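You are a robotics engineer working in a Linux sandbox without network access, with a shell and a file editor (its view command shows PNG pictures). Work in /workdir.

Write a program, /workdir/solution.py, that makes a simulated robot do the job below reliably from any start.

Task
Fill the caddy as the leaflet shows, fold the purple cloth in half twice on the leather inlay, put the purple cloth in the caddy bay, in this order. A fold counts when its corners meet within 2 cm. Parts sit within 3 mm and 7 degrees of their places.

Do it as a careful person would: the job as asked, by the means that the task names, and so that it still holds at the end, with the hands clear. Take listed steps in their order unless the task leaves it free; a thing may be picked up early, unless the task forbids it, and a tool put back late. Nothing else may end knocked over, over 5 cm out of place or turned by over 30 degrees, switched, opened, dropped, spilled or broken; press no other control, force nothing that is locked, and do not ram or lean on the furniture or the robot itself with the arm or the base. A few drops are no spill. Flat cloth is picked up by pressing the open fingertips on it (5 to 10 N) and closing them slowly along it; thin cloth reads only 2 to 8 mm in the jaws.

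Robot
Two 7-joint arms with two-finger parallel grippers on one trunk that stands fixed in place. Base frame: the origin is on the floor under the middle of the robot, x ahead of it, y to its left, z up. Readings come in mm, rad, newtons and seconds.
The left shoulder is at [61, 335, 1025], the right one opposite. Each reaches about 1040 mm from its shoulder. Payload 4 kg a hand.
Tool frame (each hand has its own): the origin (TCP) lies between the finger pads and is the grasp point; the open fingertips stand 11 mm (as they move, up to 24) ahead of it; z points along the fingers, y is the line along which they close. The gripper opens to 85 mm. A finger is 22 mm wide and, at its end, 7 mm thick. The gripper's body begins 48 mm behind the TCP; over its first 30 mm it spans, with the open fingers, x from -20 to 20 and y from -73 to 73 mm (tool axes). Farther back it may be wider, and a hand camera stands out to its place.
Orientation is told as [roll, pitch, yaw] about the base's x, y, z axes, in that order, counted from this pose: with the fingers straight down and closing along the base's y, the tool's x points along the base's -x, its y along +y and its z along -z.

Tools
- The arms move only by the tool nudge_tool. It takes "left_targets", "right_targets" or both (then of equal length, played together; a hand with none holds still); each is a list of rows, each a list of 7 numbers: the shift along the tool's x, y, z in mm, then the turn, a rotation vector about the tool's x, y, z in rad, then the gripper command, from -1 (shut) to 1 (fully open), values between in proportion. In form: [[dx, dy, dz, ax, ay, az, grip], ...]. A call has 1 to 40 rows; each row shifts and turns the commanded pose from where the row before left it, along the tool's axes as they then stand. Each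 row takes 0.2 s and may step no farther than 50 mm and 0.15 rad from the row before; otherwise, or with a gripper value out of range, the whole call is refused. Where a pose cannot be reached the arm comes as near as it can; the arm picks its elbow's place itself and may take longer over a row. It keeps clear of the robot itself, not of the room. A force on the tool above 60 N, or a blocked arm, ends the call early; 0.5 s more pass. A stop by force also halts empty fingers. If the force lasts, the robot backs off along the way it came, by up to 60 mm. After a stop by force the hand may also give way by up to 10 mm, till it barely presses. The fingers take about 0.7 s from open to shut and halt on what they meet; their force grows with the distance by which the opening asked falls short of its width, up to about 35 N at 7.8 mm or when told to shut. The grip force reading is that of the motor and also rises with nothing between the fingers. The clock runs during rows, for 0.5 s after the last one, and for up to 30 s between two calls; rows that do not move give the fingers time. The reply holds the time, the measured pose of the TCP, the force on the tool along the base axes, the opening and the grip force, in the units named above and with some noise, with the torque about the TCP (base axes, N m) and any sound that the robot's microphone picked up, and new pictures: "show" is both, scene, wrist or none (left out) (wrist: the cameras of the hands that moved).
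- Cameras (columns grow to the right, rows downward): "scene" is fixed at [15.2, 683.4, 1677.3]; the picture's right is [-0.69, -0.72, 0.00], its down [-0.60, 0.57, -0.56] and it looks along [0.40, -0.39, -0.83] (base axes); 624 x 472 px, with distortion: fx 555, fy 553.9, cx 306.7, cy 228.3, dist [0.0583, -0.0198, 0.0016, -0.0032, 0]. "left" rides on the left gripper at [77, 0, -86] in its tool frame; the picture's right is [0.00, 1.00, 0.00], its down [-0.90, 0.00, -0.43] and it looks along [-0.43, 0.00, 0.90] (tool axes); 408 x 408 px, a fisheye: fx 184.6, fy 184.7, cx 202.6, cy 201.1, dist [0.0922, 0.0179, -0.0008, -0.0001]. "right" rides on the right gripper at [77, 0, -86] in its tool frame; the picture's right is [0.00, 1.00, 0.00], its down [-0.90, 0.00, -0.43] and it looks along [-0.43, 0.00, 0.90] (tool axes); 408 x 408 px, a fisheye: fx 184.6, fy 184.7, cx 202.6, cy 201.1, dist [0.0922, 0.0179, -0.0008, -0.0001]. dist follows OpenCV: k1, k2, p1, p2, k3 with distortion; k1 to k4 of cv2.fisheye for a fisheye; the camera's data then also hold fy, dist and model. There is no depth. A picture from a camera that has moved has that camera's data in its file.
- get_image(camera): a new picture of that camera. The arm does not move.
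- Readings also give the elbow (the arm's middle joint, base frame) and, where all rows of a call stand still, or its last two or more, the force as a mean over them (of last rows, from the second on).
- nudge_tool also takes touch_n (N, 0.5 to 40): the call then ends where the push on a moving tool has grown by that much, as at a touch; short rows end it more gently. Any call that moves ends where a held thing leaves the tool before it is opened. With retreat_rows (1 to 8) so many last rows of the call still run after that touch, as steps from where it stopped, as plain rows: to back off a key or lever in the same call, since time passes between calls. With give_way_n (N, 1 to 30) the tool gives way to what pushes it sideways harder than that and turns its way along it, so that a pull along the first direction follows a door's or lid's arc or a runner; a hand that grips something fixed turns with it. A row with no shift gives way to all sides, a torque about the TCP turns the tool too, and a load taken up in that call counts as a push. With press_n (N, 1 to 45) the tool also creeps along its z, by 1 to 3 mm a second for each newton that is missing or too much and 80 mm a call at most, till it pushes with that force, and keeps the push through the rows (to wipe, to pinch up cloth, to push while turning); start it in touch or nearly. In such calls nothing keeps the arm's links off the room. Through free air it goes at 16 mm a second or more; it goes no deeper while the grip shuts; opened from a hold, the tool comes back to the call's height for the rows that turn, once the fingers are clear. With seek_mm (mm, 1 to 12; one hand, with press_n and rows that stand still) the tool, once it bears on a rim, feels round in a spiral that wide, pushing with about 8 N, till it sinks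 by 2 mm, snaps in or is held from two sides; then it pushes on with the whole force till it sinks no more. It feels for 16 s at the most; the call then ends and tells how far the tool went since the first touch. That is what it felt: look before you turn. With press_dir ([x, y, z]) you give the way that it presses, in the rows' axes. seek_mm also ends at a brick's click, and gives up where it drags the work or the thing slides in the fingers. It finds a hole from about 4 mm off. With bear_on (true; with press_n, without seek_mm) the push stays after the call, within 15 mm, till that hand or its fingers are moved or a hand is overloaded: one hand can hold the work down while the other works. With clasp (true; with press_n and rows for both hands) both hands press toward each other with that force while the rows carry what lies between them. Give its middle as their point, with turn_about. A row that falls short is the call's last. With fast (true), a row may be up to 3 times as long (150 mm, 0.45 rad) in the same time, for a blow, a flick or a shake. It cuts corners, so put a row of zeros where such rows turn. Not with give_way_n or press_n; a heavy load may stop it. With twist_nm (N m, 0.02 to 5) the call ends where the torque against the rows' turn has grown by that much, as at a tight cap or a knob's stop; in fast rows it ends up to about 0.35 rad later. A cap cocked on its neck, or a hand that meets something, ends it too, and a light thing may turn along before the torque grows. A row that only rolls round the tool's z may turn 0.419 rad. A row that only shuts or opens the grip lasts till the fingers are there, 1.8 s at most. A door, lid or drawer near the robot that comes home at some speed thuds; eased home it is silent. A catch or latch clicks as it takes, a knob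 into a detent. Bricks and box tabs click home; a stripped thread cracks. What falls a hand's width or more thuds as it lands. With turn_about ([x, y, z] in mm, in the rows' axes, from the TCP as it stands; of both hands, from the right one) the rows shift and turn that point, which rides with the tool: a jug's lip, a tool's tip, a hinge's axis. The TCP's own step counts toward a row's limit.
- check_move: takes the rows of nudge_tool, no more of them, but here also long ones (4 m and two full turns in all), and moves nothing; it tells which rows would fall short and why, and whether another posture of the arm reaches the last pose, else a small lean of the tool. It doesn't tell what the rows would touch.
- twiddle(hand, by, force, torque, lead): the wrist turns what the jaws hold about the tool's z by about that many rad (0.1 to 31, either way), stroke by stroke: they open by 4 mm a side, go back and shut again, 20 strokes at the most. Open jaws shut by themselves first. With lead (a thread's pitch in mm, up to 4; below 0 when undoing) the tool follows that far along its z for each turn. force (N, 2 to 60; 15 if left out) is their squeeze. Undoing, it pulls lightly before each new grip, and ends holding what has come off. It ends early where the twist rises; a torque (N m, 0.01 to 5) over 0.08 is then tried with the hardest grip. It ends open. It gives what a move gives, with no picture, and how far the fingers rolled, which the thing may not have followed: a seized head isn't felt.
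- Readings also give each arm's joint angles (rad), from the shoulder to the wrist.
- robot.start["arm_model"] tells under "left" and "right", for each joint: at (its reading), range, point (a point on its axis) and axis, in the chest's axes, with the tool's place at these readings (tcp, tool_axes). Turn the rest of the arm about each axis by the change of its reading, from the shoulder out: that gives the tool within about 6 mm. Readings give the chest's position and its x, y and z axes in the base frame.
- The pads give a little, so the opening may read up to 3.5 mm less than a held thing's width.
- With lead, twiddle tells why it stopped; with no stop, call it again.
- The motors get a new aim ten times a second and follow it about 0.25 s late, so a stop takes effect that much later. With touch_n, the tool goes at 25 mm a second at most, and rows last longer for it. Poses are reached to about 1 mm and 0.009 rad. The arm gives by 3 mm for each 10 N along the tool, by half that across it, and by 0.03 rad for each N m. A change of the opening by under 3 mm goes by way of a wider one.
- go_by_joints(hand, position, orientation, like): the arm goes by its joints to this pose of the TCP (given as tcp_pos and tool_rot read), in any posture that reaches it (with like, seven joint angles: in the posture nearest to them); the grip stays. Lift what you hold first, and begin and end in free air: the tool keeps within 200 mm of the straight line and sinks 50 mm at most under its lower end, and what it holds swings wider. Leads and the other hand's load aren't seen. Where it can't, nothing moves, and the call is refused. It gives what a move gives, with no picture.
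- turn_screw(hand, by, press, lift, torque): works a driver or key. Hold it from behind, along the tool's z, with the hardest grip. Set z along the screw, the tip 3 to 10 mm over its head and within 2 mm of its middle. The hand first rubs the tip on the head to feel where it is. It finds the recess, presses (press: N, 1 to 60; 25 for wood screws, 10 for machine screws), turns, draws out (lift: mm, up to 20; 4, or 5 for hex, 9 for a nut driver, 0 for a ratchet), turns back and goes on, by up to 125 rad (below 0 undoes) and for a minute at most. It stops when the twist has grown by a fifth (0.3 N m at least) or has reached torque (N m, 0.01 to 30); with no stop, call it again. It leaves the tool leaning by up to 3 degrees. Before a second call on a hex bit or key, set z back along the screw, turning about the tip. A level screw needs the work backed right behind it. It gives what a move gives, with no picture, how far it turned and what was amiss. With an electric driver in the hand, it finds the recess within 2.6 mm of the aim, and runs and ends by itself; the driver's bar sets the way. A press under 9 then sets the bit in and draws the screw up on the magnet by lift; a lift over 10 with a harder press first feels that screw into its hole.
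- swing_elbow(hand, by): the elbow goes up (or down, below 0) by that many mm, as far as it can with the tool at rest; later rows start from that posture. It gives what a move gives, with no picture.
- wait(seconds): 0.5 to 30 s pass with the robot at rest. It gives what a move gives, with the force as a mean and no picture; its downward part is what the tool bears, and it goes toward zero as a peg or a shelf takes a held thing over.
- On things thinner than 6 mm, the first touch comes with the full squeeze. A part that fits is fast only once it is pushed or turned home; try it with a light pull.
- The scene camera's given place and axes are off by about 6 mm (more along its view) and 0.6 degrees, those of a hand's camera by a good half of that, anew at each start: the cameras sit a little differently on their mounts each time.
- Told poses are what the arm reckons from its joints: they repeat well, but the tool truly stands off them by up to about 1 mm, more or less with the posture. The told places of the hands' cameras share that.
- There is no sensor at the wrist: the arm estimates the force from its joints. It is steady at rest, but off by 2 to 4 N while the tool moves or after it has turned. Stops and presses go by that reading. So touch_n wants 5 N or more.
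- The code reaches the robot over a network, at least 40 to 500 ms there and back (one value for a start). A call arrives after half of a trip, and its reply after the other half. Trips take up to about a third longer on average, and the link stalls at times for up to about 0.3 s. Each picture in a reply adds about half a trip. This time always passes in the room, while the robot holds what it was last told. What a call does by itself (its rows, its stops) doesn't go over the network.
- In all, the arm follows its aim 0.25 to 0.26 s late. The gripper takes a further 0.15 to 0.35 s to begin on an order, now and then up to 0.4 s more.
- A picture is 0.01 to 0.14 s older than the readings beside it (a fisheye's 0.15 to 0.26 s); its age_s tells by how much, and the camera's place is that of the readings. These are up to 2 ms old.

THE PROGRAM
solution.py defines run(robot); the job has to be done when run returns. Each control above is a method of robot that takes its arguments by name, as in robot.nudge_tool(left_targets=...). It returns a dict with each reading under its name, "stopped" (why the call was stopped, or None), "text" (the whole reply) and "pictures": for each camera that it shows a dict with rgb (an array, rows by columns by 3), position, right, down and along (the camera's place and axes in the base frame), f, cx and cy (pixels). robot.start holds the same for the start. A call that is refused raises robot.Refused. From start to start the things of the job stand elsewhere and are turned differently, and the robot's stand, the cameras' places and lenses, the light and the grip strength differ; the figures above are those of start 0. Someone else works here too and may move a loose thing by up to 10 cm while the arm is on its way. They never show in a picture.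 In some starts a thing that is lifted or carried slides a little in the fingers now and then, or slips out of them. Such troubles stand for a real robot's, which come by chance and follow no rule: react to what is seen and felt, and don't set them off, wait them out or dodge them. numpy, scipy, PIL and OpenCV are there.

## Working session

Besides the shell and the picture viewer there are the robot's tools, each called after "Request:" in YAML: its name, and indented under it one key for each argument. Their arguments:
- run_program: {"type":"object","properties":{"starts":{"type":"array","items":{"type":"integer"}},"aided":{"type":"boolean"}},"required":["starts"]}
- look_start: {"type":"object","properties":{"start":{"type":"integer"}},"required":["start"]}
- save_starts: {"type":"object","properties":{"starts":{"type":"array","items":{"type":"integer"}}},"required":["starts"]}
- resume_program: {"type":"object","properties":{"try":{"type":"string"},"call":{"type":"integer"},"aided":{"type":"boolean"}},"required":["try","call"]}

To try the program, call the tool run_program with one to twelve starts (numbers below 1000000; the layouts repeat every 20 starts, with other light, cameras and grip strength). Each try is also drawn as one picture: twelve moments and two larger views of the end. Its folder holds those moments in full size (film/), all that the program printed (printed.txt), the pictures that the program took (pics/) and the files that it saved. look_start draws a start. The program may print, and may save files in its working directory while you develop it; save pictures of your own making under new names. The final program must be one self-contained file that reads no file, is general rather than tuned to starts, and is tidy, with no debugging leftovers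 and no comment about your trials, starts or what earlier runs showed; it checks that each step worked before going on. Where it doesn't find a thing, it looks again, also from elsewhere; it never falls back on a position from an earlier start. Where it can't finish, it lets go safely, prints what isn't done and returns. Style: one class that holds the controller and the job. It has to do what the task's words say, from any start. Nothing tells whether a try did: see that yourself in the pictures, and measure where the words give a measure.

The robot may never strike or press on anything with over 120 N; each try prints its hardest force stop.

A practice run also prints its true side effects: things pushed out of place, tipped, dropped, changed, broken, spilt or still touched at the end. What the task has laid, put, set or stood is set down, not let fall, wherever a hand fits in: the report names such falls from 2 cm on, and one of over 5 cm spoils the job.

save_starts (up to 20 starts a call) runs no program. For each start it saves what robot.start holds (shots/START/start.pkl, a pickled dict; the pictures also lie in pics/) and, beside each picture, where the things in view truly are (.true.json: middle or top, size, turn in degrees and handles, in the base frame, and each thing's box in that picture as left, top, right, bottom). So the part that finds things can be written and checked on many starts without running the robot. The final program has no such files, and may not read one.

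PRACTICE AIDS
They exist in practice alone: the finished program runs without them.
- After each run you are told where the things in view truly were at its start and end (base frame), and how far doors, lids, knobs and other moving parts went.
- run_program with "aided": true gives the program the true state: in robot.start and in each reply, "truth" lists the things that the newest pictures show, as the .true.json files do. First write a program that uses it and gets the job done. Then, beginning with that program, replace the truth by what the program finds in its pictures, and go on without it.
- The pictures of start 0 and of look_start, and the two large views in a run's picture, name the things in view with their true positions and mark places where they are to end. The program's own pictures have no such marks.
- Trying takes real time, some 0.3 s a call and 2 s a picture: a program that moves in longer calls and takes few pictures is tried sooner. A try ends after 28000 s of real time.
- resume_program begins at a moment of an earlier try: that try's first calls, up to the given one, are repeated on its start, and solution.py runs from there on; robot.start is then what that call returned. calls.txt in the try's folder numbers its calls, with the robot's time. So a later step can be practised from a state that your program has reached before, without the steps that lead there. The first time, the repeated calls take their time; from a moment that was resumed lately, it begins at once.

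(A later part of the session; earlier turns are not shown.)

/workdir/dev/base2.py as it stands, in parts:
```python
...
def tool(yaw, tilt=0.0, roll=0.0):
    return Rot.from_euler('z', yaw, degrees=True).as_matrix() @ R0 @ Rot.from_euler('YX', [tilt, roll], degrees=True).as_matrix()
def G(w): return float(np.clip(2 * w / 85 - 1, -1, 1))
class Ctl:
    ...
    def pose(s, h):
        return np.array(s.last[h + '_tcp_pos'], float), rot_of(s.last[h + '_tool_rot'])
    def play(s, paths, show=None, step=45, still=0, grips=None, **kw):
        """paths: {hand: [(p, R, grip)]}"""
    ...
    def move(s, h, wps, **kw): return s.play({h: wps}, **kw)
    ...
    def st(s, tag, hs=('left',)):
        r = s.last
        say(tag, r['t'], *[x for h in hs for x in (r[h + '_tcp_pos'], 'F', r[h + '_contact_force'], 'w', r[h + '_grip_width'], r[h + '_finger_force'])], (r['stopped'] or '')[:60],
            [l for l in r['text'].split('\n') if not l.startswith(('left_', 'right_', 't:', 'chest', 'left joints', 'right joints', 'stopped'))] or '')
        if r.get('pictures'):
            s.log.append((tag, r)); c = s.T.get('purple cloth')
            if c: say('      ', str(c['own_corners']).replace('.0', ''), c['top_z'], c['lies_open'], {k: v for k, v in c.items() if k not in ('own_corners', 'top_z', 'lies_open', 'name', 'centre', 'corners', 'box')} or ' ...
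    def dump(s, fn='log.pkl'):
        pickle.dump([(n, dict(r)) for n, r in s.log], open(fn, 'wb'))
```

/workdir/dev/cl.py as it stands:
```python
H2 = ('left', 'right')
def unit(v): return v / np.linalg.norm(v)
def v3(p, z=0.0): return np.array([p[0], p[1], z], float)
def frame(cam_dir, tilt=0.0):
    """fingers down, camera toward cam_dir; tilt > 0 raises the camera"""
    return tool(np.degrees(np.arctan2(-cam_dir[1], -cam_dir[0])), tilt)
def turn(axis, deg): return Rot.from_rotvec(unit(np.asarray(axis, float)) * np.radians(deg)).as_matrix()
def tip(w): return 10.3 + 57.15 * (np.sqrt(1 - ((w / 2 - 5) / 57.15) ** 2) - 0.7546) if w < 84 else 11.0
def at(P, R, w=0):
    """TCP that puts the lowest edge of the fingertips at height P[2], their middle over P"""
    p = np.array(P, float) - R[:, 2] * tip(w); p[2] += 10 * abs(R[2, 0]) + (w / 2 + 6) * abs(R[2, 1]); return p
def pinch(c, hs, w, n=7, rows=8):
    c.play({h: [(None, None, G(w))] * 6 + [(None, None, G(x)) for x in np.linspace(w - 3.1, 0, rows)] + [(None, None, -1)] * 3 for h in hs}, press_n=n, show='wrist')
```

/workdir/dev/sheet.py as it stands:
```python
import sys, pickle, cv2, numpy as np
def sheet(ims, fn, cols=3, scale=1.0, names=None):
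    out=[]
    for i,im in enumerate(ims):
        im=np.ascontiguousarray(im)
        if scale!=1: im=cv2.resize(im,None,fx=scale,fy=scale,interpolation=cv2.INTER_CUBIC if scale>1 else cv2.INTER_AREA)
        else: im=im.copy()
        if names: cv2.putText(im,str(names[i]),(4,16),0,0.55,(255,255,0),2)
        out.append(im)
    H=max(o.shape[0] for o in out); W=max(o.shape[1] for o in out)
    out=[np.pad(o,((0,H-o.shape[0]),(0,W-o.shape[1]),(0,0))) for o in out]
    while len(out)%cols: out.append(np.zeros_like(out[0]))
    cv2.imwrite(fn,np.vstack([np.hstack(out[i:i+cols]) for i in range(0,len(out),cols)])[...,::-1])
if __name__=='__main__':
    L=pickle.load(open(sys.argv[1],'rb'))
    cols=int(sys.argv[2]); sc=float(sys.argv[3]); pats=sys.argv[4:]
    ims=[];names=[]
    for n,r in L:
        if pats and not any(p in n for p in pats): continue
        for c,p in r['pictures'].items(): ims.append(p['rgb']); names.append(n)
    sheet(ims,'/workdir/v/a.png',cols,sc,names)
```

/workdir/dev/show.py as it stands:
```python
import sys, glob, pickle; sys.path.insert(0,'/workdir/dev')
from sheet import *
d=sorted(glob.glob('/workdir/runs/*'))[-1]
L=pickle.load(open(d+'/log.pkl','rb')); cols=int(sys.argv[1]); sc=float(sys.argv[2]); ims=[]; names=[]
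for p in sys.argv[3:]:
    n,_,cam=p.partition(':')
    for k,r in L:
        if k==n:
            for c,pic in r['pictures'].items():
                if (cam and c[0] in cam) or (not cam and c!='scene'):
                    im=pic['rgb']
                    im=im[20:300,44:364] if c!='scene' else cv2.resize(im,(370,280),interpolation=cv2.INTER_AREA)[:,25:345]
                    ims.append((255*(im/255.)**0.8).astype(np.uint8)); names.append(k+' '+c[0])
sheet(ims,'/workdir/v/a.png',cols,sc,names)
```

Request:
resume_program:
  try: "009_start0"
  call: 96
  aided: true

```text
start 0: the program ran to its end; ended at 233 s after 9 calls; force stops 0; side effects: none; picture: runs/017_start0/film.png
truly, at the start (base frame, mm): silver dip jar middle [590.0, 197.0, 766.0], turned -43.0 degrees; polish bottle middle [341.0, 130.0, 780.0], turned 1.0 degrees; rinse bottle middle [510.0, 53.0, 781.0], turned 138.0 degrees; rouge stick middle [397.0, 204.0, 770.0], turned 56.0 degrees; swab tube middle [470.0, -26.0, 776.0], turned 62.0 degrees; wax stick middle [513.0, 116.0, 771.0], turned 102.0 degrees; dusting brush middle [567.0, 41.0, 780.0], turned 160.0 degrees; purple cloth middle [504.0, 230.0, 740.0], its own corners [[379.0, 363.0, 741.0], [370.0, 113.0, 741.0], [622.0, 102.0, 741.0], [630.0, 351.0, 742.0]], 100% lying open; leather inlay top [520.0, 280.0, 740.0], turned -90.0 degrees; caddy bay top [458.0, 570.0, 745.0], turned -90.0 degrees; caddy middle [515.0, 570.0, 754.0], turned -90.0 degrees; silver care set leaflet middle [830.0, 221.0, 873.0], turned -91.0 degrees
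truly, at the end (base frame, mm): silver dip jar middle [640.0, 630.0, 770.0], turned -28.0 degrees; polish bottle middle [641.0, 567.0, 785.0], turned 20.0 degrees; rinse bottle middle [641.0, 509.0, 782.0], turned 158.0 degrees; rouge stick middle [581.0, 635.0, 774.0], turned 79.0 degrees; swab tube middle [581.0, 588.0, 777.0], turned 82.0 degrees; wax stick middle [582.0, 543.0, 775.0], turned 124.0 degrees; dusting brush middle [580.0, 501.0, 781.0], turned 179.0 degrees; purple cloth middle [513.0, 275.0, 746.0], its own corners [[440.0, 239.0, 741.0], [463.0, 217.0, 756.0], [463.0, 228.0, 741.0], [454.0, 228.0, 741.0]], 26% lying open; leather inlay top [520.0, 280.0, 740.0], turned -90.0 degrees; caddy bay top [458.0, 570.0, 745.0], turned -90.0 degrees; grey goods tray middle [515.0, 6.0, 745.0], turned -90.0 degrees; silver care set leaflet middle [830.0, 221.0, 873.0], turned -91.0 degrees; caddy middle [515.0, 570.0, 754.0], turned -90.0 degrees
```

```bash
cd /workdir; cat $(ls -d runs/*|tail -1)/notes.txt; python3 dev/show.py 5 0.8 over pinch l1 l2 d1 d2 open back end
```

```text
over 202.0 [504.2, 261.2, 758.2] F [-1.4, 2.0, 0.5] w 80.0 0.1  
       [[456, 390, 742], [447, 140, 742], [453, 138, 741], [463, 386, 741]] 754.0 0.54 
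pinch 214.9 [505.8, 260.8, 765.3] F [-0.6, 1.6, 7.9] w 2.9 10.3  
       [[444, 341, 744], [442, 182, 742], [449, 168, 741], [456, 350, 741]] 772.0 0.39 
l1 216.7 [503.6, 261.3, 811.2] F [-1.1, 1.5, 0.0] w 2.9 9.6  
       [[441, 328, 742], [444, 204, 742], [450, 188, 741], [454, 335, 741]] 817.0 0.34 
l2 219.9 [501.5, 171.5, 868.9] F [-1.3, 1.4, 0.0] w 2.9 9.9  
       [[445, 206, 760], [466, 169, 750], [465, 183, 741], [456, 193, 751]] 874.0 0.1 
d1 222.6 [504.5, 259.7, 810.3] F [-1.3, 0.0, 0.2] w 2.9 10.0  
       [[439, 209, 741], [460, 175, 741], [464, 196, 741], [457, 206, 740]] 814.0 0.21 
d2 224.8 [507.1, 323.8, 770.2] F [-1.0, 1.4, -0.3] w 2.9 10.2  
       [[439, 240, 741], [463, 223, 759], [463, 227, 741], [454, 230, 741]] 776.0 0.24 
open 226.9 [507.0, 323.6, 770.2] F [-1.0, 2.0, -0.7] w 19.6 0.1  
       [[440, 239, 741], [463, 217, 756], [463, 228, 741], [454, 228, 741]] 782.0 0.25 
back 229.8 [509.6, 384.1, 840.3] F [0.7, 1.3, -1.4] w 19.6 0.1  
       [[440, 239, 741], [463, 217, 756], [463, 228, 741], [454, 228, 741]] 782.0 0.26 
end 232.4 [504.5, 262.5, 859.1] F [-1.3, 3.0, 0.0] w 85.2 0.0  
       [[440, 239, 741], [463, 217, 756], [463, 228, 741], [454, 228, 741]] 782.0 0.26 
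```

View /workdir/v/a.png

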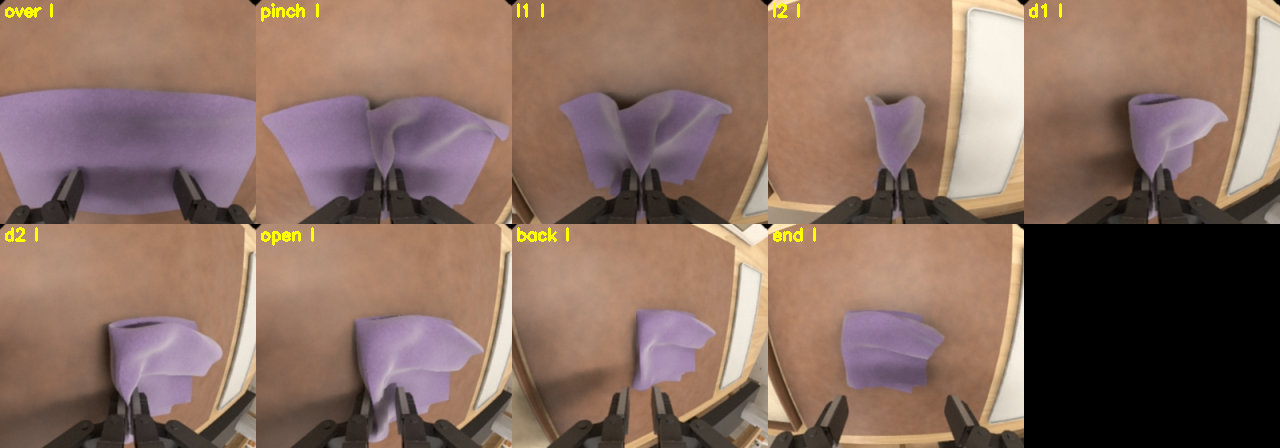

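```bash
cd /workdir; cat > dev/e16.py <<'EOF'
def run(robot):
    c = Ctl(robot); W = 56; ROLL = 30
    C = np.array(c.T['purple cloth']['own_corners'])[:, :2]
    e = unit(C[0] + C[3] - C[1] - C[2]); u = np.array([e[1], -e[0]]); m = C.mean(0)
    LEAN = 10
    R = {'left': frame(u, -LEAN), 'right': frame(-u, -LEAN)}
    P = {'right': m + u * 13, 'left': m + u * 108}
    c.move('left', [(at(v3(P['left'] + u * 30, 860), R['left']), R['left'], G(W))])
    c.move('right', [([380, -100, 950], tool(200), G(W)), ([330, 50, 900], tool(300)), (at(v3(P['right'] - u * 30, 860), R['right']), R['right'])])
    c.play({h: [(at(v3(P[h], 790), R[h], W), R[h], G(W)), (at(v3(P[h], 744), R[h], W), R[h])] for h in H2}, still=3, show='wrist'); c.st('over', H2)
    pinch(c, H2, W, n=9, rows=15); c.st('pinch', H2)
    P = {h: (c.pose(h)[0] + R[h][:, 2] * tip(0))[:2] + u * (1.5 if h == 'right' else -1.5) for h in H2}
    def go(tag, pts, step=15):
        c.play({h: [(at(v3(P[h] + e * s - u * (30 if s else 0), 741 + z), turn(v3(u), -a) @ R[h]), turn(v3(u), -a) @ R[h]) for s, z, a in pts] for h in H2}, step=step, show='wrist'); c.st(tag, H2)
    go('l2', [(0, 100, 0), (-40, 120, 0), (-130, 116, 0), (-130, 116, 0), (-120, 109, 0)])
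    go('d1', [(-70, 86, 0), (-30, 60, ROLL / 2)]); go('d2', [(5, 28, ROLL), (30, 10, ROLL), (40, 5, ROLL)])
    c.play({h: [(None, None, G(20))] for h in H2}, still=3, show='wrist'); c.st('open', H2)
    c.play({h: [(c.cmd[h][0] + v3(e) * 25 + [0, 0, 25], None), (c.cmd[h][0] + v3(e) * 40 + [0, 0, 70], None)] for h in H2}, step=12, show='wrist'); c.st('back', H2)
    c.move('right', [([330, 100, 900], None), ([380, -150, 950], tool(270))])
    c.move('left', [([450, 260, 860], tool(-179, 10), 1)], show='wrist'); c.st('end')
    c.dump()
EOF
cat dev/base2.py dev/cl.py dev/e16.py > solution.py
```

```text
(no output)
```

Request:
resume_program:
  try: "009_start0"
  call: 96
  aided: true

```text
start 0: the program ran to its end; ended at 246 s after 11 calls; force stops 0; side effects: none; picture: runs/018_start0/film.png
truly, at the start (base frame, mm): silver dip jar middle [590.0, 197.0, 766.0], turned -43.0 degrees; polish bottle middle [341.0, 130.0, 780.0], turned 1.0 degrees; rinse bottle middle [510.0, 53.0, 781.0], turned 138.0 degrees; rouge stick middle [397.0, 204.0, 770.0], turned 56.0 degrees; swab tube middle [470.0, -26.0, 776.0], turned 62.0 degrees; wax stick middle [513.0, 116.0, 771.0], turned 102.0 degrees; dusting brush middle [567.0, 41.0, 780.0], turned 160.0 degrees; purple cloth middle [504.0, 230.0, 740.0], its own corners [[379.0, 363.0, 741.0], [370.0, 113.0, 741.0], [622.0, 102.0, 741.0], [630.0, 351.0, 742.0]], 100% lying open; leather inlay top [520.0, 280.0, 740.0], turned -90.0 degrees; caddy bay top [458.0, 570.0, 745.0], turned -90.0 degrees; caddy middle [515.0, 570.0, 754.0], turned -90.0 degrees; silver care set leaflet middle [830.0, 221.0, 873.0], turned -91.0 degrees
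truly, at the end (base frame, mm): silver dip jar middle [640.0, 630.0, 770.0], turned -28.0 degrees; polish bottle middle [641.0, 567.0, 785.0], turned 20.0 degrees; rinse bottle middle [641.0, 509.0, 782.0], turned 158.0 degrees; rouge stick middle [581.0, 635.0, 774.0], turned 79.0 degrees; swab tube middle [581.0, 588.0, 777.0], turned 82.0 degrees; wax stick middle [582.0, 543.0, 775.0], turned 124.0 degrees; dusting brush middle [580.0, 501.0, 781.0], turned 179.0 degrees; purple cloth middle [483.0, 223.0, 745.0], its own corners [[416.0, 183.0, 741.0], [419.0, 163.0, 742.0], [418.0, 164.0, 741.0], [438.0, 163.0, 741.0]], 30% lying open; leather inlay top [520.0, 280.0, 740.0], turned -90.0 degrees; caddy bay top [458.0, 570.0, 745.0], turned -90.0 degrees; grey goods tray middle [515.0, 6.0, 745.0], turned -90.0 degrees; caddy middle [515.0, 570.0, 754.0], turned -90.0 degrees; silver care set leaflet middle [830.0, 221.0, 873.0], turned -91.0 degrees
```

```bash
cd /workdir; cat $(ls -d runs/*|tail -1)/notes.txt; python3 dev/show.py 5 0.8 pinch:r l2:r d1:r d2:r open:r back:lr d2:l pinch:l end
```

```text
over 211.3 [565.9, 258.0, 765.2] F [-1.4, 0.8, 0.7] w 55.9 0.0 [466.1, 262.7, 763.4] F [2.2, -1.2, 2.5] w 55.9 0.4  
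       [[456, 390, 742], [447, 140, 741], [453, 139, 741], [463, 386, 741]] 754.0 0.54 
pinch 225.0 [565.6, 258.3, 766.3] F [-2.7, 1.0, 9.1] w 3.1 13.6 [469.0, 262.7, 767.6] F [2.8, -0.9, 9.7] w 3.1 35.2  
       [[460, 363, 742], [443, 170, 742], [449, 169, 741], [469, 365, 741]] 762.0 0.42 
l2 230.2 [528.3, 139.6, 870.7] F [-1.2, 1.5, -0.9] w 3.1 13.1 [434.4, 143.4, 867.0] F [0.6, -1.5, 0.2] w 2.9 34.5  
       [[428, 174, 745], [429, 115, 742], [419, 146, 741], [440, 156, 740]] 864.0 0.13 
d1 233.2 [534.3, 236.1, 827.4] F [-1.3, 0.3, -0.5] w 3.1 12.9 [440.3, 239.5, 827.9] F [0.0, -0.7, 0.5] w 2.9 34.9  
       [[417, 182, 741], [419, 165, 742], [417, 164, 741], [437, 162, 741]] 822.0 0.19 
d2 234.5 [534.3, 245.9, 818.9] F [-0.8, 0.3, -0.8] w 3.1 12.6 [440.3, 239.6, 827.6] F [0.5, 0.4, -1.0] w 2.9 34.9  ['right hand out of reach, approached as far as the arm can: row 1 (row 1: joint 4 at its end (1 is at the shoulder); short by 14.0 mm and 0.07 rad)']
       [[417, 182, 741], [421, 166, 742], [418, 164, 741], [437, 163, 741]] 819.0 0.21 
open 236.9 [534.4, 245.8, 819.1] F [-0.4, 1.0, -0.3] w 19.9 0.0 [440.2, 239.5, 827.5] F [0.5, -0.9, 0.2] w 19.9 0.1  
       [[416, 183, 741], [419, 163, 742], [418, 164, 741], [438, 163, 741]] 764.0 0.3 
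back 238.2 [534.4, 254.4, 827.6] F [0.3, 0.0, -0.7] w 19.9 0.0 [439.1, 240.4, 830.0] F [1.6, -0.2, -0.8] w 19.9 0.2  ['right hand out of reach, approached as far as the arm can: row 1 (row 1: joint 4 at its end (1 is at the shoulder); short by 10.0 mm and 0.0 rad)']
       [[416, 183, 741], [419, 163, 742], [418, 164, 741], [438, 163, 741]] 764.0 0.3 
end 245.6 [450.5, 260.4, 859.7] F [-0.6, 2.3, 0.0] w 85.2 0.1  
       [[416, 183, 741], [419, 163, 742], [418, 164, 741], [438, 163, 741]] 764.0 0.3 
```

View /workdir/v/a.png

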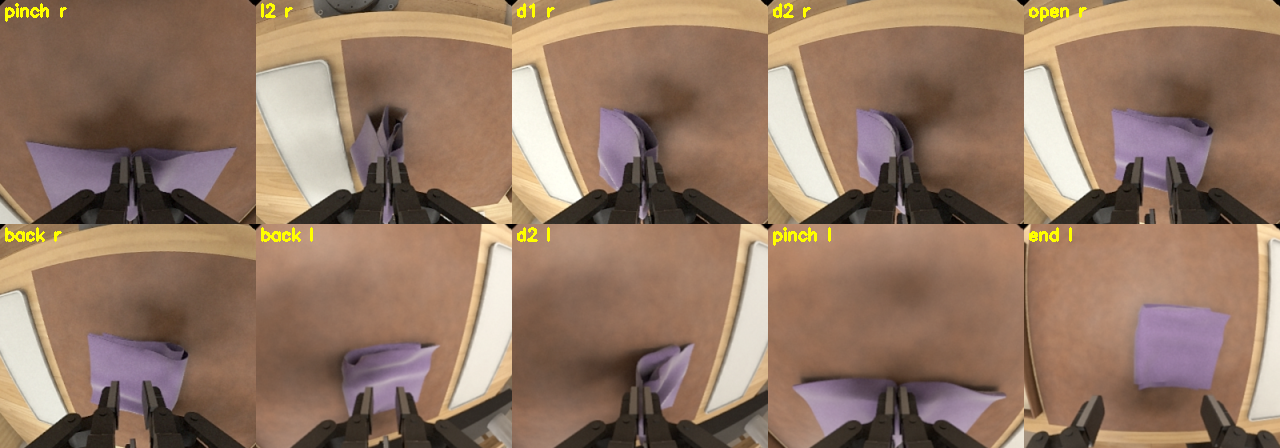

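```bash
cd /workdir; python3 - <<'EOF'
s=open('dev/e16.py').read()
s=s.replace("P[h] + e * s - u","P[h] - e * s - u").replace("turn(v3(u), -a)","turn(v3(u), a)").replace("+ v3(e) *","- v3(e) *")
s=s.replace("go('l2', [(0, 100, 0), (-40, 120, 0), (-130, 116, 0), (-130, 116, 0), (-120, 109, 0)])","go('l1', [(0, 100, 0), (-20, 130, 0), (-30, 135, 0), (-30, 135, 0), (-30, 135, 0)]); go('l2', [(-30, 120, 0), (-10, 105, 0)])")
s=s.replace("go('d1', [(-70, 86, 0), (-30, 60, ROLL / 2)]); go('d2', [(5, 28, ROLL), (30, 10, ROLL), (40, 5, ROLL)])","go('d1', [(30, 86, 0), (70, 60, ROLL / 2)]); go('d2', [(105, 28, ROLL), (130, 10, ROLL), (140, 5, ROLL)])")
open('dev/e17.py','w').write(s)
EOF
cat dev/base2.py dev/cl.py dev/e17.py > solution.py
```

```text
(no output)
```

Request:
resume_program:
  try: "009_start0"
  call: 96
  aided: true

```text
start 0: the program ran to its end; ended at 244 s after 12 calls; force stops 0; side effects: none; picture: runs/019_start0/film.png
truly, at the start (base frame, mm): silver dip jar middle [590.0, 197.0, 766.0], turned -43.0 degrees; polish bottle middle [341.0, 130.0, 780.0], turned 1.0 degrees; rinse bottle middle [510.0, 53.0, 781.0], turned 138.0 degrees; rouge stick middle [397.0, 204.0, 770.0], turned 56.0 degrees; swab tube middle [470.0, -26.0, 776.0], turned 62.0 degrees; wax stick middle [513.0, 116.0, 771.0], turned 102.0 degrees; dusting brush middle [567.0, 41.0, 780.0], turned 160.0 degrees; purple cloth middle [504.0, 230.0, 740.0], its own corners [[379.0, 363.0, 741.0], [370.0, 113.0, 741.0], [622.0, 102.0, 741.0], [630.0, 351.0, 742.0]], 100% lying open; leather inlay top [520.0, 280.0, 740.0], turned -90.0 degrees; caddy bay top [458.0, 570.0, 745.0], turned -90.0 degrees; caddy middle [515.0, 570.0, 754.0], turned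 -90.0 degrees; silver care set leaflet middle [830.0, 221.0, 873.0], turned -91.0 degrees
truly, at the end (base frame, mm): silver dip jar middle [640.0, 630.0, 770.0], turned -28.0 degrees; polish bottle middle [641.0, 567.0, 785.0], turned 20.0 degrees; rinse bottle middle [641.0, 509.0, 782.0], turned 158.0 degrees; rouge stick middle [581.0, 635.0, 774.0], turned 79.0 degrees; swab tube middle [581.0, 588.0, 777.0], turned 82.0 degrees; wax stick middle [582.0, 543.0, 775.0], turned 124.0 degrees; dusting brush middle [580.0, 501.0, 781.0], turned 179.0 degrees; purple cloth middle [482.0, 163.0, 746.0], its own corners [[429.0, 231.0, 742.0], [416.0, 209.0, 741.0], [427.0, 225.0, 741.0], [437.0, 230.0, 741.0]], 27% lying open; leather inlay top [520.0, 280.0, 740.0], turned -90.0 degrees; caddy bay top [458.0, 570.0, 745.0], turned -90.0 degrees; grey goods tray middle [515.0, 6.0, 745.0], turned -90.0 degrees; caddy middle [515.0, 570.0, 754.0], turned -90.0 degrees; silver care set leaflet middle [830.0, 221.0, 873.0], turned -91.0 degrees
```

```bash
cd /workdir; tail -14 $(ls -d runs/*|tail -1)/notes.txt; python3 dev/show.py 5 0.8 l1:lr l2:r d1:r d2:r open:r back:lr d2:l end
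```

```text
l1 225.7 [535.1, 289.9, 896.4] F [-0.8, 1.5, -0.2] w 2.9 34.3 [440.0, 293.1, 893.0] F [2.2, -1.5, -0.6] w 2.9 34.7  
       [[438, 308, 762], [424, 290, 774], [432, 292, 764], [447, 304, 761]] 889.0 0.11 
l2 227.5 [533.9, 268.5, 871.6] F [-1.7, 1.1, 1.4] w 2.9 34.9 [440.5, 273.7, 871.3] F [1.1, -1.1, -1.0] w 2.9 35.1  
       [[436, 291, 741], [419, 269, 753], [429, 272, 742], [443, 286, 741]] 865.0 0.11 
d1 230.2 [531.1, 183.0, 827.4] F [-1.9, 1.6, -1.0] w 2.9 34.4 [437.5, 188.4, 827.9] F [1.3, -1.4, -0.9] w 2.9 35.1  
       [[434, 273, 742], [417, 228, 741], [430, 254, 741], [443, 270, 741]] 821.0 0.2 
d2 232.8 [527.4, 106.9, 772.8] F [-1.8, 1.6, 2.2] w 2.9 34.9 [434.9, 111.6, 771.5] F [2.9, -0.7, -1.0] w 2.9 34.0  
       [[432, 231, 742], [418, 209, 741], [429, 224, 741], [440, 229, 741]] 768.0 0.24 
open 235.2 [527.2, 107.1, 771.9] F [-1.8, 0.9, 0.5] w 19.6 0.1 [435.1, 111.8, 771.7] F [2.8, -2.0, -2.7] w 19.9 0.1  
       [[429, 231, 742], [416, 209, 741], [427, 225, 741], [437, 230, 741]] 767.0 0.27 
back 237.6 [525.8, 67.0, 842.6] F [-1.8, 1.4, 0.5] w 19.6 0.1 [433.3, 72.2, 841.6] F [2.5, -2.4, -3.3] w 19.9 0.0  
       [[429, 231, 742], [416, 209, 741], [427, 225, 741], [437, 230, 741]] 765.0 0.27 
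end 244.0 [449.3, 260.4, 860.4] F [-1.4, 1.6, 0.5] w 85.2 0.0  
       [[429, 231, 742], [416, 209, 741], [427, 225, 741], [437, 230, 741]] 765.0 0.27 
```

View /workdir/v/a.png

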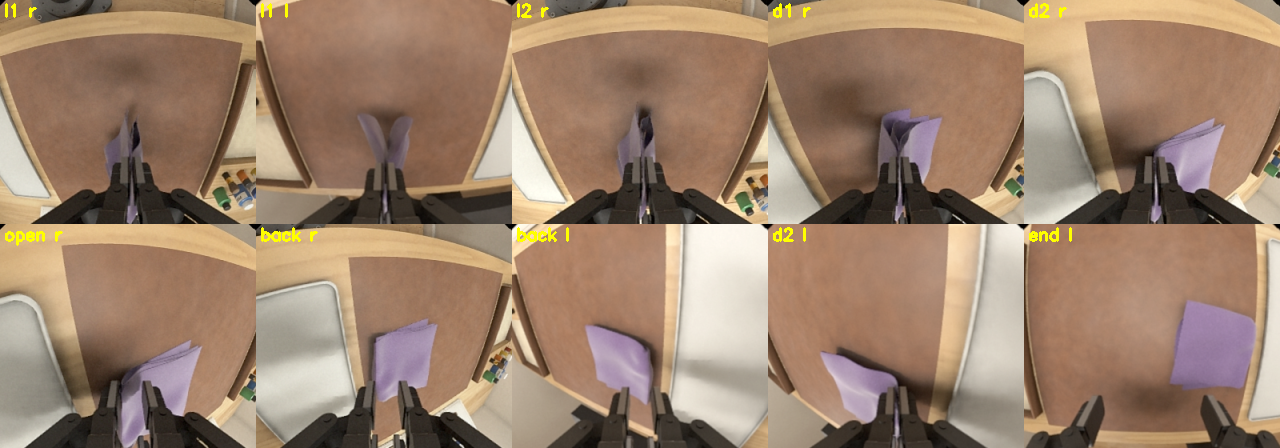

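```bash
cd /workdir; cat > dev/e18.py <<'EOF'
def run(robot):
    c = Ctl(robot)
    C = np.array([[379, 362], [370, 113], [622, 102], [630, 351]], float)
    u = unit(C[0] + C[1] - C[2] - C[3]); e = unit(C[3] - C[2]); out = {'left': e, 'right': -e}; m = C.mean(0) + 3.5 * u
    W = 44; IN_E = 10
    R = {'left': frame(e, 0), 'right': frame(-e, 0)}
    P = {h: m + out[h] * (125 - IN_E) for h in H2}
    c.play({'left': [([550, 400, 900], R['left'])], 'right': [([500, -100, 950], R['right'])]})
    c.play({h: [(at(v3(P[h], 800), R[h], W), R[h], G(W)), (at(v3(P[h], 743), R[h], W), R[h])] for h in H2}, still=3)
    pinch(c, H2, W, n=9, rows=12); c.st('pinch', H2)
    c.play({h: [(at(v3(P[h], 841), R[h]), R[h])] for h in H2}, step=15)
    ey = np.array([0, 1.]); ux = np.array([1., 0]); R = {'left': frame(ey, 0), 'right': frame(-ey, 0)}
    P = {'left': np.array([510, 235 + 114.]), 'right': np.array([510, 235 - 114.])}
    def go(tag, pts, step=15):
        c.play({h: [(at(v3(P[h] + ux * (s - 60), 741 + z), R[h]), R[h]) for s, z in pts] for h in H2}, step=step, show='wrist'); c.st(tag, H2)
    go('l2', [(0, 125), (-110, 122), (-110, 122), (-100, 115)])
    go('d2', [(-50, 92), (-10, 65), (25, 32), (50, 12), (60, 5)])
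    c.play({h: [(None, None, G(30))] for h in H2}, still=3)
    c.play({h: [(c.cmd[h][0] + [0, 0, 100], None)] for h in H2}, step=15, show='wrist'); c.st('back', H2)
    LEAN = 10; W = 44
    R = {'left': frame(ux, -LEAN), 'right': frame(-ux, -LEAN)}
    c.move('left', [([560, 200, 880], R['left'], G(W))])
    c.move('right', [([450, 50, 900], tool(180), G(W)), ([400, 100, 900], tool(270)), ([380, 140, 880], R['right'])], show='both'); c.st('end', H2)
    c.dump()
EOF
cat dev/base2.py dev/cl.py dev/e18.py > solution.py
```

```text
(no output)
```

Request:
resume_program:
  try: "004_start0"
  call: 86
  aided: true

```text
start 0: the program ran to its end; ended at 211 s after 10 calls; force stops 0; side effects: none; picture: runs/020_start0/film.png
truly, at the start (base frame, mm): silver dip jar middle [590.0, 197.0, 766.0], turned -43.0 degrees; polish bottle middle [341.0, 130.0, 780.0], turned 1.0 degrees; rinse bottle middle [510.0, 53.0, 781.0], turned 138.0 degrees; rouge stick middle [397.0, 204.0, 770.0], turned 56.0 degrees; swab tube middle [470.0, -26.0, 776.0], turned 62.0 degrees; wax stick middle [513.0, 116.0, 771.0], turned 102.0 degrees; dusting brush middle [567.0, 41.0, 780.0], turned 160.0 degrees; purple cloth middle [504.0, 230.0, 740.0], its own corners [[379.0, 363.0, 741.0], [370.0, 113.0, 741.0], [622.0, 102.0, 741.0], [630.0, 351.0, 742.0]], 100% lying open; leather inlay top [520.0, 280.0, 740.0], turned -90.0 degrees; caddy bay top [458.0, 570.0, 745.0], turned -90.0 degrees; caddy middle [515.0, 570.0, 754.0], turned -90.0 degrees; silver care set leaflet middle [830.0, 221.0, 873.0], turned -91.0 degrees
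truly, at the end (base frame, mm): silver dip jar middle [640.0, 630.0, 770.0], turned -28.0 degrees; polish bottle middle [641.0, 567.0, 785.0], turned 20.0 degrees; rinse bottle middle [641.0, 509.0, 782.0], turned 158.0 degrees; rouge stick middle [581.0, 635.0, 774.0], turned 79.0 degrees; swab tube middle [581.0, 588.0, 777.0], turned 82.0 degrees; wax stick middle [582.0, 543.0, 775.0], turned 124.0 degrees; dusting brush middle [580.0, 501.0, 781.0], turned 179.0 degrees; purple cloth middle [460.0, 233.0, 741.0], its own corners [[398.0, 361.0, 742.0], [399.0, 111.0, 741.0], [402.0, 110.0, 741.0], [406.0, 359.0, 741.0]], 54% lying open; leather inlay top [520.0, 280.0, 740.0], turned -90.0 degrees; caddy bay top [458.0, 570.0, 745.0], turned -90.0 degrees; grey goods tray middle [515.0, 6.0, 745.0], turned -90.0 degrees; silver care set leaflet middle [830.0, 221.0, 873.0], turned -91.0 degrees; caddy middle [515.0, 570.0, 754.0], turned -90.0 degrees
```

```bash
cd /workdir; d=$(ls -d runs/*|tail -1); cat $d/notes.txt; tail -1 $d/calls.txt
```

```text
pinch 183.7 [502.5, 347.1, 765.0] F [-1.1, 0.2, 7.7] w 1.9 10.1 [494.1, 117.8, 765.5] F [-2.5, -2.2, 9.1] w 1.9 13.8  
       [[396, 363, 741], [387, 113, 741], [602, 103, 741], [609, 352, 742]] 756.0 0.89 
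l2 189.8 [349.1, 349.1, 880.0] F [-2.1, 0.6, -0.5] w 1.9 10.5 [348.9, 121.0, 878.7] F [-2.8, -2.8, 3.2] w 1.9 14.3  
       [[354, 362, 745], [346, 113, 744], [348, 112, 744], [357, 359, 751]] 869.0 0.12 
d2 194.0 [509.4, 349.5, 769.6] F [-2.2, 1.7, -0.6] w 1.9 9.7 [509.3, 121.0, 769.6] F [-2.7, -2.5, 3.9] w 1.9 14.0  
       [[398, 362, 742], [400, 112, 742], [402, 110, 741], [406, 359, 741]] 760.0 0.51 
back 198.7 [509.4, 349.6, 870.0] F [-3.2, 1.3, -1.4] w 30.0 0.0 [509.4, 120.9, 869.9] F [-3.1, -2.3, 2.1] w 30.0 0.0  
       [[398, 361, 742], [399, 111, 741], [402, 110, 741], [406, 359, 741]] 754.0 0.54 
end 210.3 [560.1, 200.4, 879.5] F [-0.9, 1.3, -0.4] w 43.9 0.0 [379.0, 140.3, 878.7] F [2.2, -0.3, -0.5] w 43.9 0.2  
       [[398, 361, 742], [399, 111, 741], [402, 110, 741], [406, 359, 741]] 754.0 0.54 
96 210.3 s nudge_tool
```

```bash
cd /workdir; cat > dev/e19.py <<'EOF'
def run(robot):
    c = Ctl(robot); W = 44; D = 32
    ux = np.array([1., 0]); LEAN = 10
    R = {'left': frame(ux, -LEAN), 'right': frame(-ux, -LEAN)}
    P = {'right': np.array([411., 110.5 + D]), 'left': np.array([508., 110.5 + D])}
    c.play({h: [(at(v3(P[h], 790), R[h], W), R[h], G(W)), (at(v3(P[h], 744), R[h], W), R[h])] for h in H2}, still=3, show='wrist'); c.st('over', H2)
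    pinch(c, H2, W, n=9, rows=12); c.st('pinch', H2)
    P = {h: (c.pose(h)[0] + R[h][:, 2] * tip(0))[:2] + ux * (1.5 if h == 'right' else -1.5) for h in H2}
    def go(tag, pts, step=12):
        c.play({h: [(at(v3(P[h] + [0, s], 741 + z), R[h]), R[h]) for s, z in pts] for h in H2}, step=step, show='wrist'); c.st(tag, H2)
    go('l1', [(8, 25), (33, 48), (72, 55)])
    go('d1', [(103, 45), (126, 22)]); go('d2', [(137, 7)])
    c.play({h: [(None, None, G(20))] for h in H2}, still=3, show='wrist'); c.st('open', H2)
    c.play({h: [(c.cmd[h][0] + [0, 5, 25], None), (c.cmd[h][0] + [0, 5, 70], None)] for h in H2}, step=12, show='wrist'); c.st('back', H2)
    c.move('right', [([330, 100, 900], None), ([380, -150, 950], tool(270))])
    c.move('left', [([450, 260, 860], tool(-179, 10), 1)], show='wrist'); c.st('end')
    c.dump()
EOF
cat dev/base2.py dev/cl.py dev/e19.py > solution.py
```

```text
(no output)
```

Request:
resume_program:
  try: "020_start0"
  call: 96
  aided: true

```text
start 0: the program ran to its end; ended at 242 s after 9 calls; force stops 0; side effects: none; picture: runs/021_start0/film.png
truly, at the start (base frame, mm): silver dip jar middle [590.0, 197.0, 766.0], turned -43.0 degrees; polish bottle middle [341.0, 130.0, 780.0], turned 1.0 degrees; rinse bottle middle [510.0, 53.0, 781.0], turned 138.0 degrees; rouge stick middle [397.0, 204.0, 770.0], turned 56.0 degrees; swab tube middle [470.0, -26.0, 776.0], turned 62.0 degrees; wax stick middle [513.0, 116.0, 771.0], turned 102.0 degrees; dusting brush middle [567.0, 41.0, 780.0], turned 160.0 degrees; purple cloth middle [504.0, 230.0, 740.0], its own corners [[379.0, 363.0, 741.0], [370.0, 113.0, 741.0], [622.0, 102.0, 741.0], [630.0, 351.0, 742.0]], 100% lying open; leather inlay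 top [520.0, 280.0, 740.0], turned -90.0 degrees; caddy bay top [458.0, 570.0, 745.0], turned -90.0 degrees; caddy middle [515.0, 570.0, 754.0], turned -90.0 degrees; silver care set leaflet middle [830.0, 221.0, 873.0], turned -91.0 degrees
truly, at the end (base frame, mm): silver dip jar middle [640.0, 630.0, 770.0], turned -28.0 degrees; polish bottle middle [641.0, 567.0, 785.0], turned 20.0 degrees; rinse bottle middle [641.0, 509.0, 782.0], turned 158.0 degrees; rouge stick middle [581.0, 635.0, 774.0], turned 79.0 degrees; swab tube middle [581.0, 588.0, 777.0], turned 82.0 degrees; wax stick middle [582.0, 543.0, 775.0], turned 124.0 degrees; dusting brush middle [580.0, 501.0, 781.0], turned 179.0 degrees; purple cloth middle [468.0, 265.0, 745.0], its own corners [[406.0, 351.0, 742.0], [405.0, 272.0, 749.0], [457.0, 186.0, 744.0], [416.0, 348.0, 741.0]], 31% lying open; leather inlay top [520.0, 280.0, 740.0], turned -90.0 degrees; caddy bay top [458.0, 570.0, 745.0], turned -90.0 degrees; grey goods tray middle [515.0, 6.0, 745.0], turned -90.0 degrees; caddy middle [515.0, 570.0, 754.0], turned -90.0 degrees; silver care set leaflet middle [830.0, 221.0, 873.0], turned -91.0 degrees
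```

```bash
cd /workdir; tail -14 $(ls -d runs/*|tail -1)/notes.txt; python3 dev/show.py 5 0.8 pinch:lr l1:r d1:r d2:lr open:r back:lr end
```

```text
pinch 223.5 [512.1, 141.6, 766.3] F [-1.2, 0.2, 8.3] w 2.4 6.4 [409.7, 144.6, 766.9] F [1.8, -2.0, 9.8] w 1.9 18.0  
       [[405, 346, 742], [403, 133, 740], [405, 131, 740], [416, 345, 741]] 758.0 0.47 
l1 226.6 [509.2, 214.4, 816.7] F [-1.5, 0.9, 0.5] w 1.9 5.4 [409.5, 214.6, 814.2] F [0.6, -1.1, -1.0] w 1.9 17.0  
       [[405, 348, 742], [406, 205, 777], [457, 135, 741], [416, 347, 741]] 807.0 0.39 
d1 228.8 [511.1, 268.2, 788.2] F [-1.5, 0.7, 0.6] w 1.9 5.5 [411.7, 271.1, 788.7] F [1.1, -2.1, -0.8] w 1.9 17.1  
       [[406, 350, 742], [408, 262, 752], [459, 176, 741], [416, 347, 741]] 780.0 0.33 
d2 230.3 [510.9, 279.0, 772.7] F [-1.2, 1.6, -0.6] w 1.9 5.1 [411.3, 282.4, 774.3] F [1.8, -1.8, -0.2] w 1.9 16.6  
       [[406, 351, 742], [407, 269, 743], [461, 187, 745], [416, 348, 741]] 776.0 0.31 
open 232.5 [511.0, 279.0, 772.9] F [-1.5, 2.0, -0.5] w 19.9 0.1 [411.2, 282.2, 774.1] F [1.4, -0.5, -0.7] w 19.9 0.0  
       [[406, 351, 742], [407, 265, 745], [458, 186, 743], [416, 348, 741]] 775.0 0.31 
back 235.1 [511.3, 284.5, 843.9] F [-1.7, 0.5, -0.6] w 19.9 0.2 [411.4, 287.3, 843.9] F [1.7, -1.0, -1.0] w 19.9 0.0  
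       [[406, 351, 742], [405, 272, 749], [457, 186, 744], [416, 348, 741]] 775.0 0.31 
end 241.5 [450.8, 261.2, 859.7] F [-0.6, 1.4, -0.1] w 85.2 0.0  
       [[406, 351, 742], [405, 272, 749], [457, 186, 744], [416, 348, 741]] 775.0 0.31 
```

View /workdir/v/a.png

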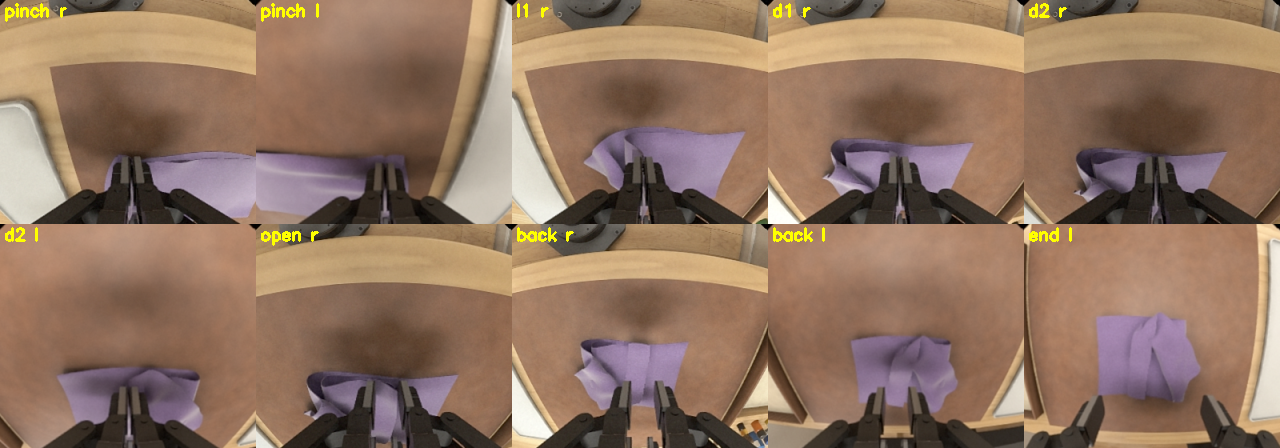

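```bash
cd /workdir; cat > dev/e20.py <<'EOF'
def run(robot):
    c = Ctl(robot); W = 64; A0 = -25
    c.move('right', [([330, 50, 900], None), ([380, -150, 950], tool(270))])
    fr = lambda a: frame([0, -1], a)
    P = np.array([452., 110.5 + 17])
    c.move('left', [(at(v3(P, 850), fr(A0), W), fr(A0), G(W)), (at(v3(P, 744), fr(A0), W), fr(A0))], still=3, show='wrist'); c.st('over')
    c.play({'left': [(None, None, G(W))] * 6 + [(None, None, G(x)) for x in np.linspace(W - 3.1, 0, 17)] + [(None, None, -1)] * 3}, press_n=9, press_dir=[float(x) for x in fr(A0).T @ [0, 0, -1]], show='wrist'); c.st('pinch')
    def go(tag, pts, step=12):
        c.move('left', [(at(v3([P[0], y], 741 + z), fr(a)), fr(a)) for y, z, a in pts], step=step, show='wrist'); c.st(tag)
    go('l1', [(135, 30, -20), (170, 70, -5), (235, 85, 20)])
    go('d1', [(290, 65, 45), (325, 30, 60)]); go('d2', [(338, 10, 62)])
    c.move('left', [(None, None, G(40))], still=3, show='wrist'); c.st('open')
    p, Q = c.cmd['left']
    c.move('left', [(p + [0, 25, 12], None), (p + [0, 50, 70], None)], step=12, show='wrist'); c.st('back')
    c.move('left', [([450, 260, 860], tool(-179, 10), 1)], show='wrist'); c.st('end')
    c.dump()
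EOF
cat dev/base2.py dev/cl.py dev/e20.py > solution.py; python3 -c "
exec(open('/workdir/dev/base2.py').read().replace(\"open('notes.txt', 'w')\",'None')+open('/workdir/dev/cl.py').read())
print(frame([0,-1],-25)*100)"
```

```text
[[  -0.  -100.     0. ]
 [ -90.6    0.    42.3]
 [ -42.3    0.   -90.6]]
```

Request:
resume_program:
  try: "020_start0"
  call: 96
  aided: true

```text
start 0: the program ran to its end; ended at 251 s after 9 calls; force stops 0; side effects: none; picture: runs/022_start0/film.png
truly, at the start (base frame, mm): silver dip jar middle [590.0, 197.0, 766.0], turned -43.0 degrees; polish bottle middle [341.0, 130.0, 780.0], turned 1.0 degrees; rinse bottle middle [510.0, 53.0, 781.0], turned 138.0 degrees; rouge stick middle [397.0, 204.0, 770.0], turned 56.0 degrees; swab tube middle [470.0, -26.0, 776.0], turned 62.0 degrees; wax stick middle [513.0, 116.0, 771.0], turned 102.0 degrees; dusting brush middle [567.0, 41.0, 780.0], turned 160.0 degrees; purple cloth middle [504.0, 230.0, 740.0], its own corners [[379.0, 363.0, 741.0], [370.0, 113.0, 741.0], [622.0, 102.0, 741.0], [630.0, 351.0, 742.0]], 100% lying open; leather inlay top [520.0, 280.0, 740.0], turned -90.0 degrees; caddy bay top [458.0, 570.0, 745.0], turned -90.0 degrees; caddy middle [515.0, 570.0, 754.0], turned -90.0 degrees; silver care set leaflet middle [830.0, 221.0, 873.0], turned -91.0 degrees
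truly, at the end (base frame, mm): silver dip jar middle [640.0, 630.0, 770.0], turned -28.0 degrees; polish bottle middle [641.0, 567.0, 785.0], turned 20.0 degrees; rinse bottle middle [641.0, 509.0, 782.0], turned 158.0 degrees; rouge stick middle [581.0, 635.0, 774.0], turned 79.0 degrees; swab tube middle [581.0, 588.0, 777.0], turned 82.0 degrees; wax stick middle [582.0, 543.0, 775.0], turned 124.0 degrees; dusting brush middle [580.0, 501.0, 781.0], turned 179.0 degrees; purple cloth middle [459.0, 299.0, 750.0], its own corners [[398.0, 349.0, 742.0], [409.0, 347.0, 743.0], [422.0, 354.0, 758.0], [406.0, 347.0, 741.0]], 25% lying open; leather inlay top [520.0, 280.0, 740.0], turned -90.0 degrees; caddy bay top [458.0, 570.0, 745.0], turned -90.0 degrees; grey goods tray middle [515.0, 6.0, 745.0], turned -90.0 degrees; caddy middle [515.0, 570.0, 754.0], turned -90.0 degrees; silver care set leaflet middle [830.0, 221.0, 873.0], turned -91.0 degrees
```

```bash
cd /workdir; tail -16 $(ls -d runs/*|tail -1)/notes.txt; python3 dev/show.py 4 0.8 over pinch l1 d1 d2 open back end
```

```text
over 218.8 [452.0, 120.3, 764.7] F [-2.7, 1.2, 1.0] w 64.0 0.0  
       [[398, 361, 742], [399, 111, 741], [402, 110, 741], [406, 359, 741]] 754.0 0.54 
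pinch 232.9 [452.2, 119.4, 768.0] F [-4.3, 1.1, 8.8] w 6.0 9.4  
       [[402, 353, 742], [430, 113, 741], [433, 111, 740], [410, 350, 741]] 767.0 0.46 
l1 236.9 [451.2, 244.4, 847.1] F [-1.4, 2.3, 1.0] w 2.4 34.6  
       [[402, 353, 742], [442, 209, 817], [450, 204, 819], [410, 350, 741]] 841.0 0.34 
d1 240.0 [451.8, 346.1, 791.9] F [-1.8, 3.3, -0.2] w 2.4 35.2  
       [[400, 353, 742], [440, 300, 792], [450, 297, 797], [409, 350, 741]] 805.0 0.24 
d2 241.6 [452.2, 360.1, 771.0] F [-1.0, 2.7, 0.9] w 2.4 34.5  
       [[399, 351, 742], [437, 319, 775], [450, 311, 777], [407, 349, 741]] 798.0 0.24 
open 243.7 [451.7, 359.6, 771.1] F [-1.5, 2.4, -0.9] w 40.4 0.2  
       [[398, 349, 742], [416, 327, 768], [434, 323, 779], [406, 347, 741]] 793.0 0.24 
back 246.4 [452.4, 409.3, 841.7] F [-3.1, 3.4, -1.0] w 40.4 0.1  
       [[398, 349, 742], [409, 347, 743], [422, 354, 758], [406, 347, 741]] 794.0 0.25 
end 250.4 [449.8, 259.8, 860.3] F [-1.7, 1.8, -0.2] w 85.2 0.1  
       [[398, 349, 742], [409, 347, 743], [422, 354, 758], [406, 347, 741]] 794.0 0.25 
```

View /workdir/v/a.png

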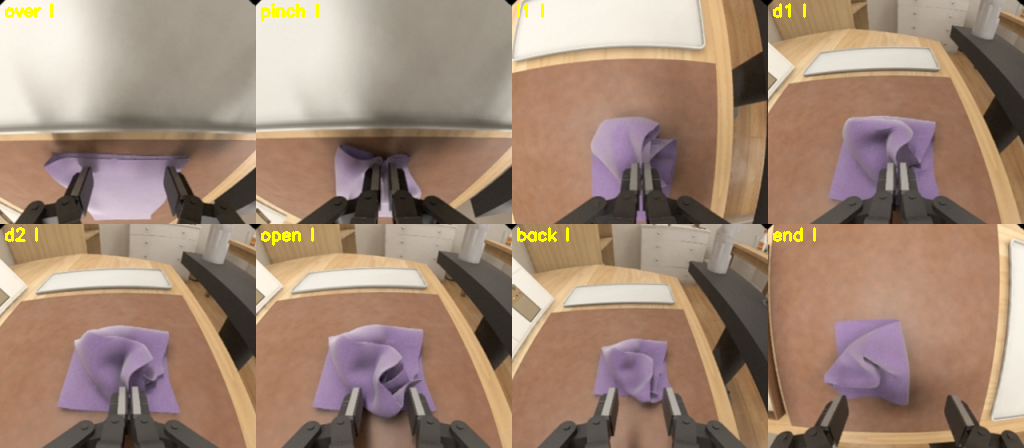

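```bash
cd /workdir; python3 - <<'EOF'
import sys,pickle,numpy as np,cv2
sys.path.insert(0,'dev')
from sheet import *
ims=[];names=[]
for run,tags in (('019',['l1','d1','d2','back']),('012',['l2','d1','d2','back'])):
    L=dict(pickle.load(open(f'runs/{run}_start0/log.pkl','rb')))
    for t in tags:
        im=L[t]['pictures']['right']['rgb'][110:250,135:275].astype(np.float32)
        im=np.clip((im/255)**0.8*300,0,255).astype(np.uint8)
        ims.append(im);names.append(run+t)
sheet(ims,'v/a.png',4,2.3,names)
EOF
```

```text
(no output)
```

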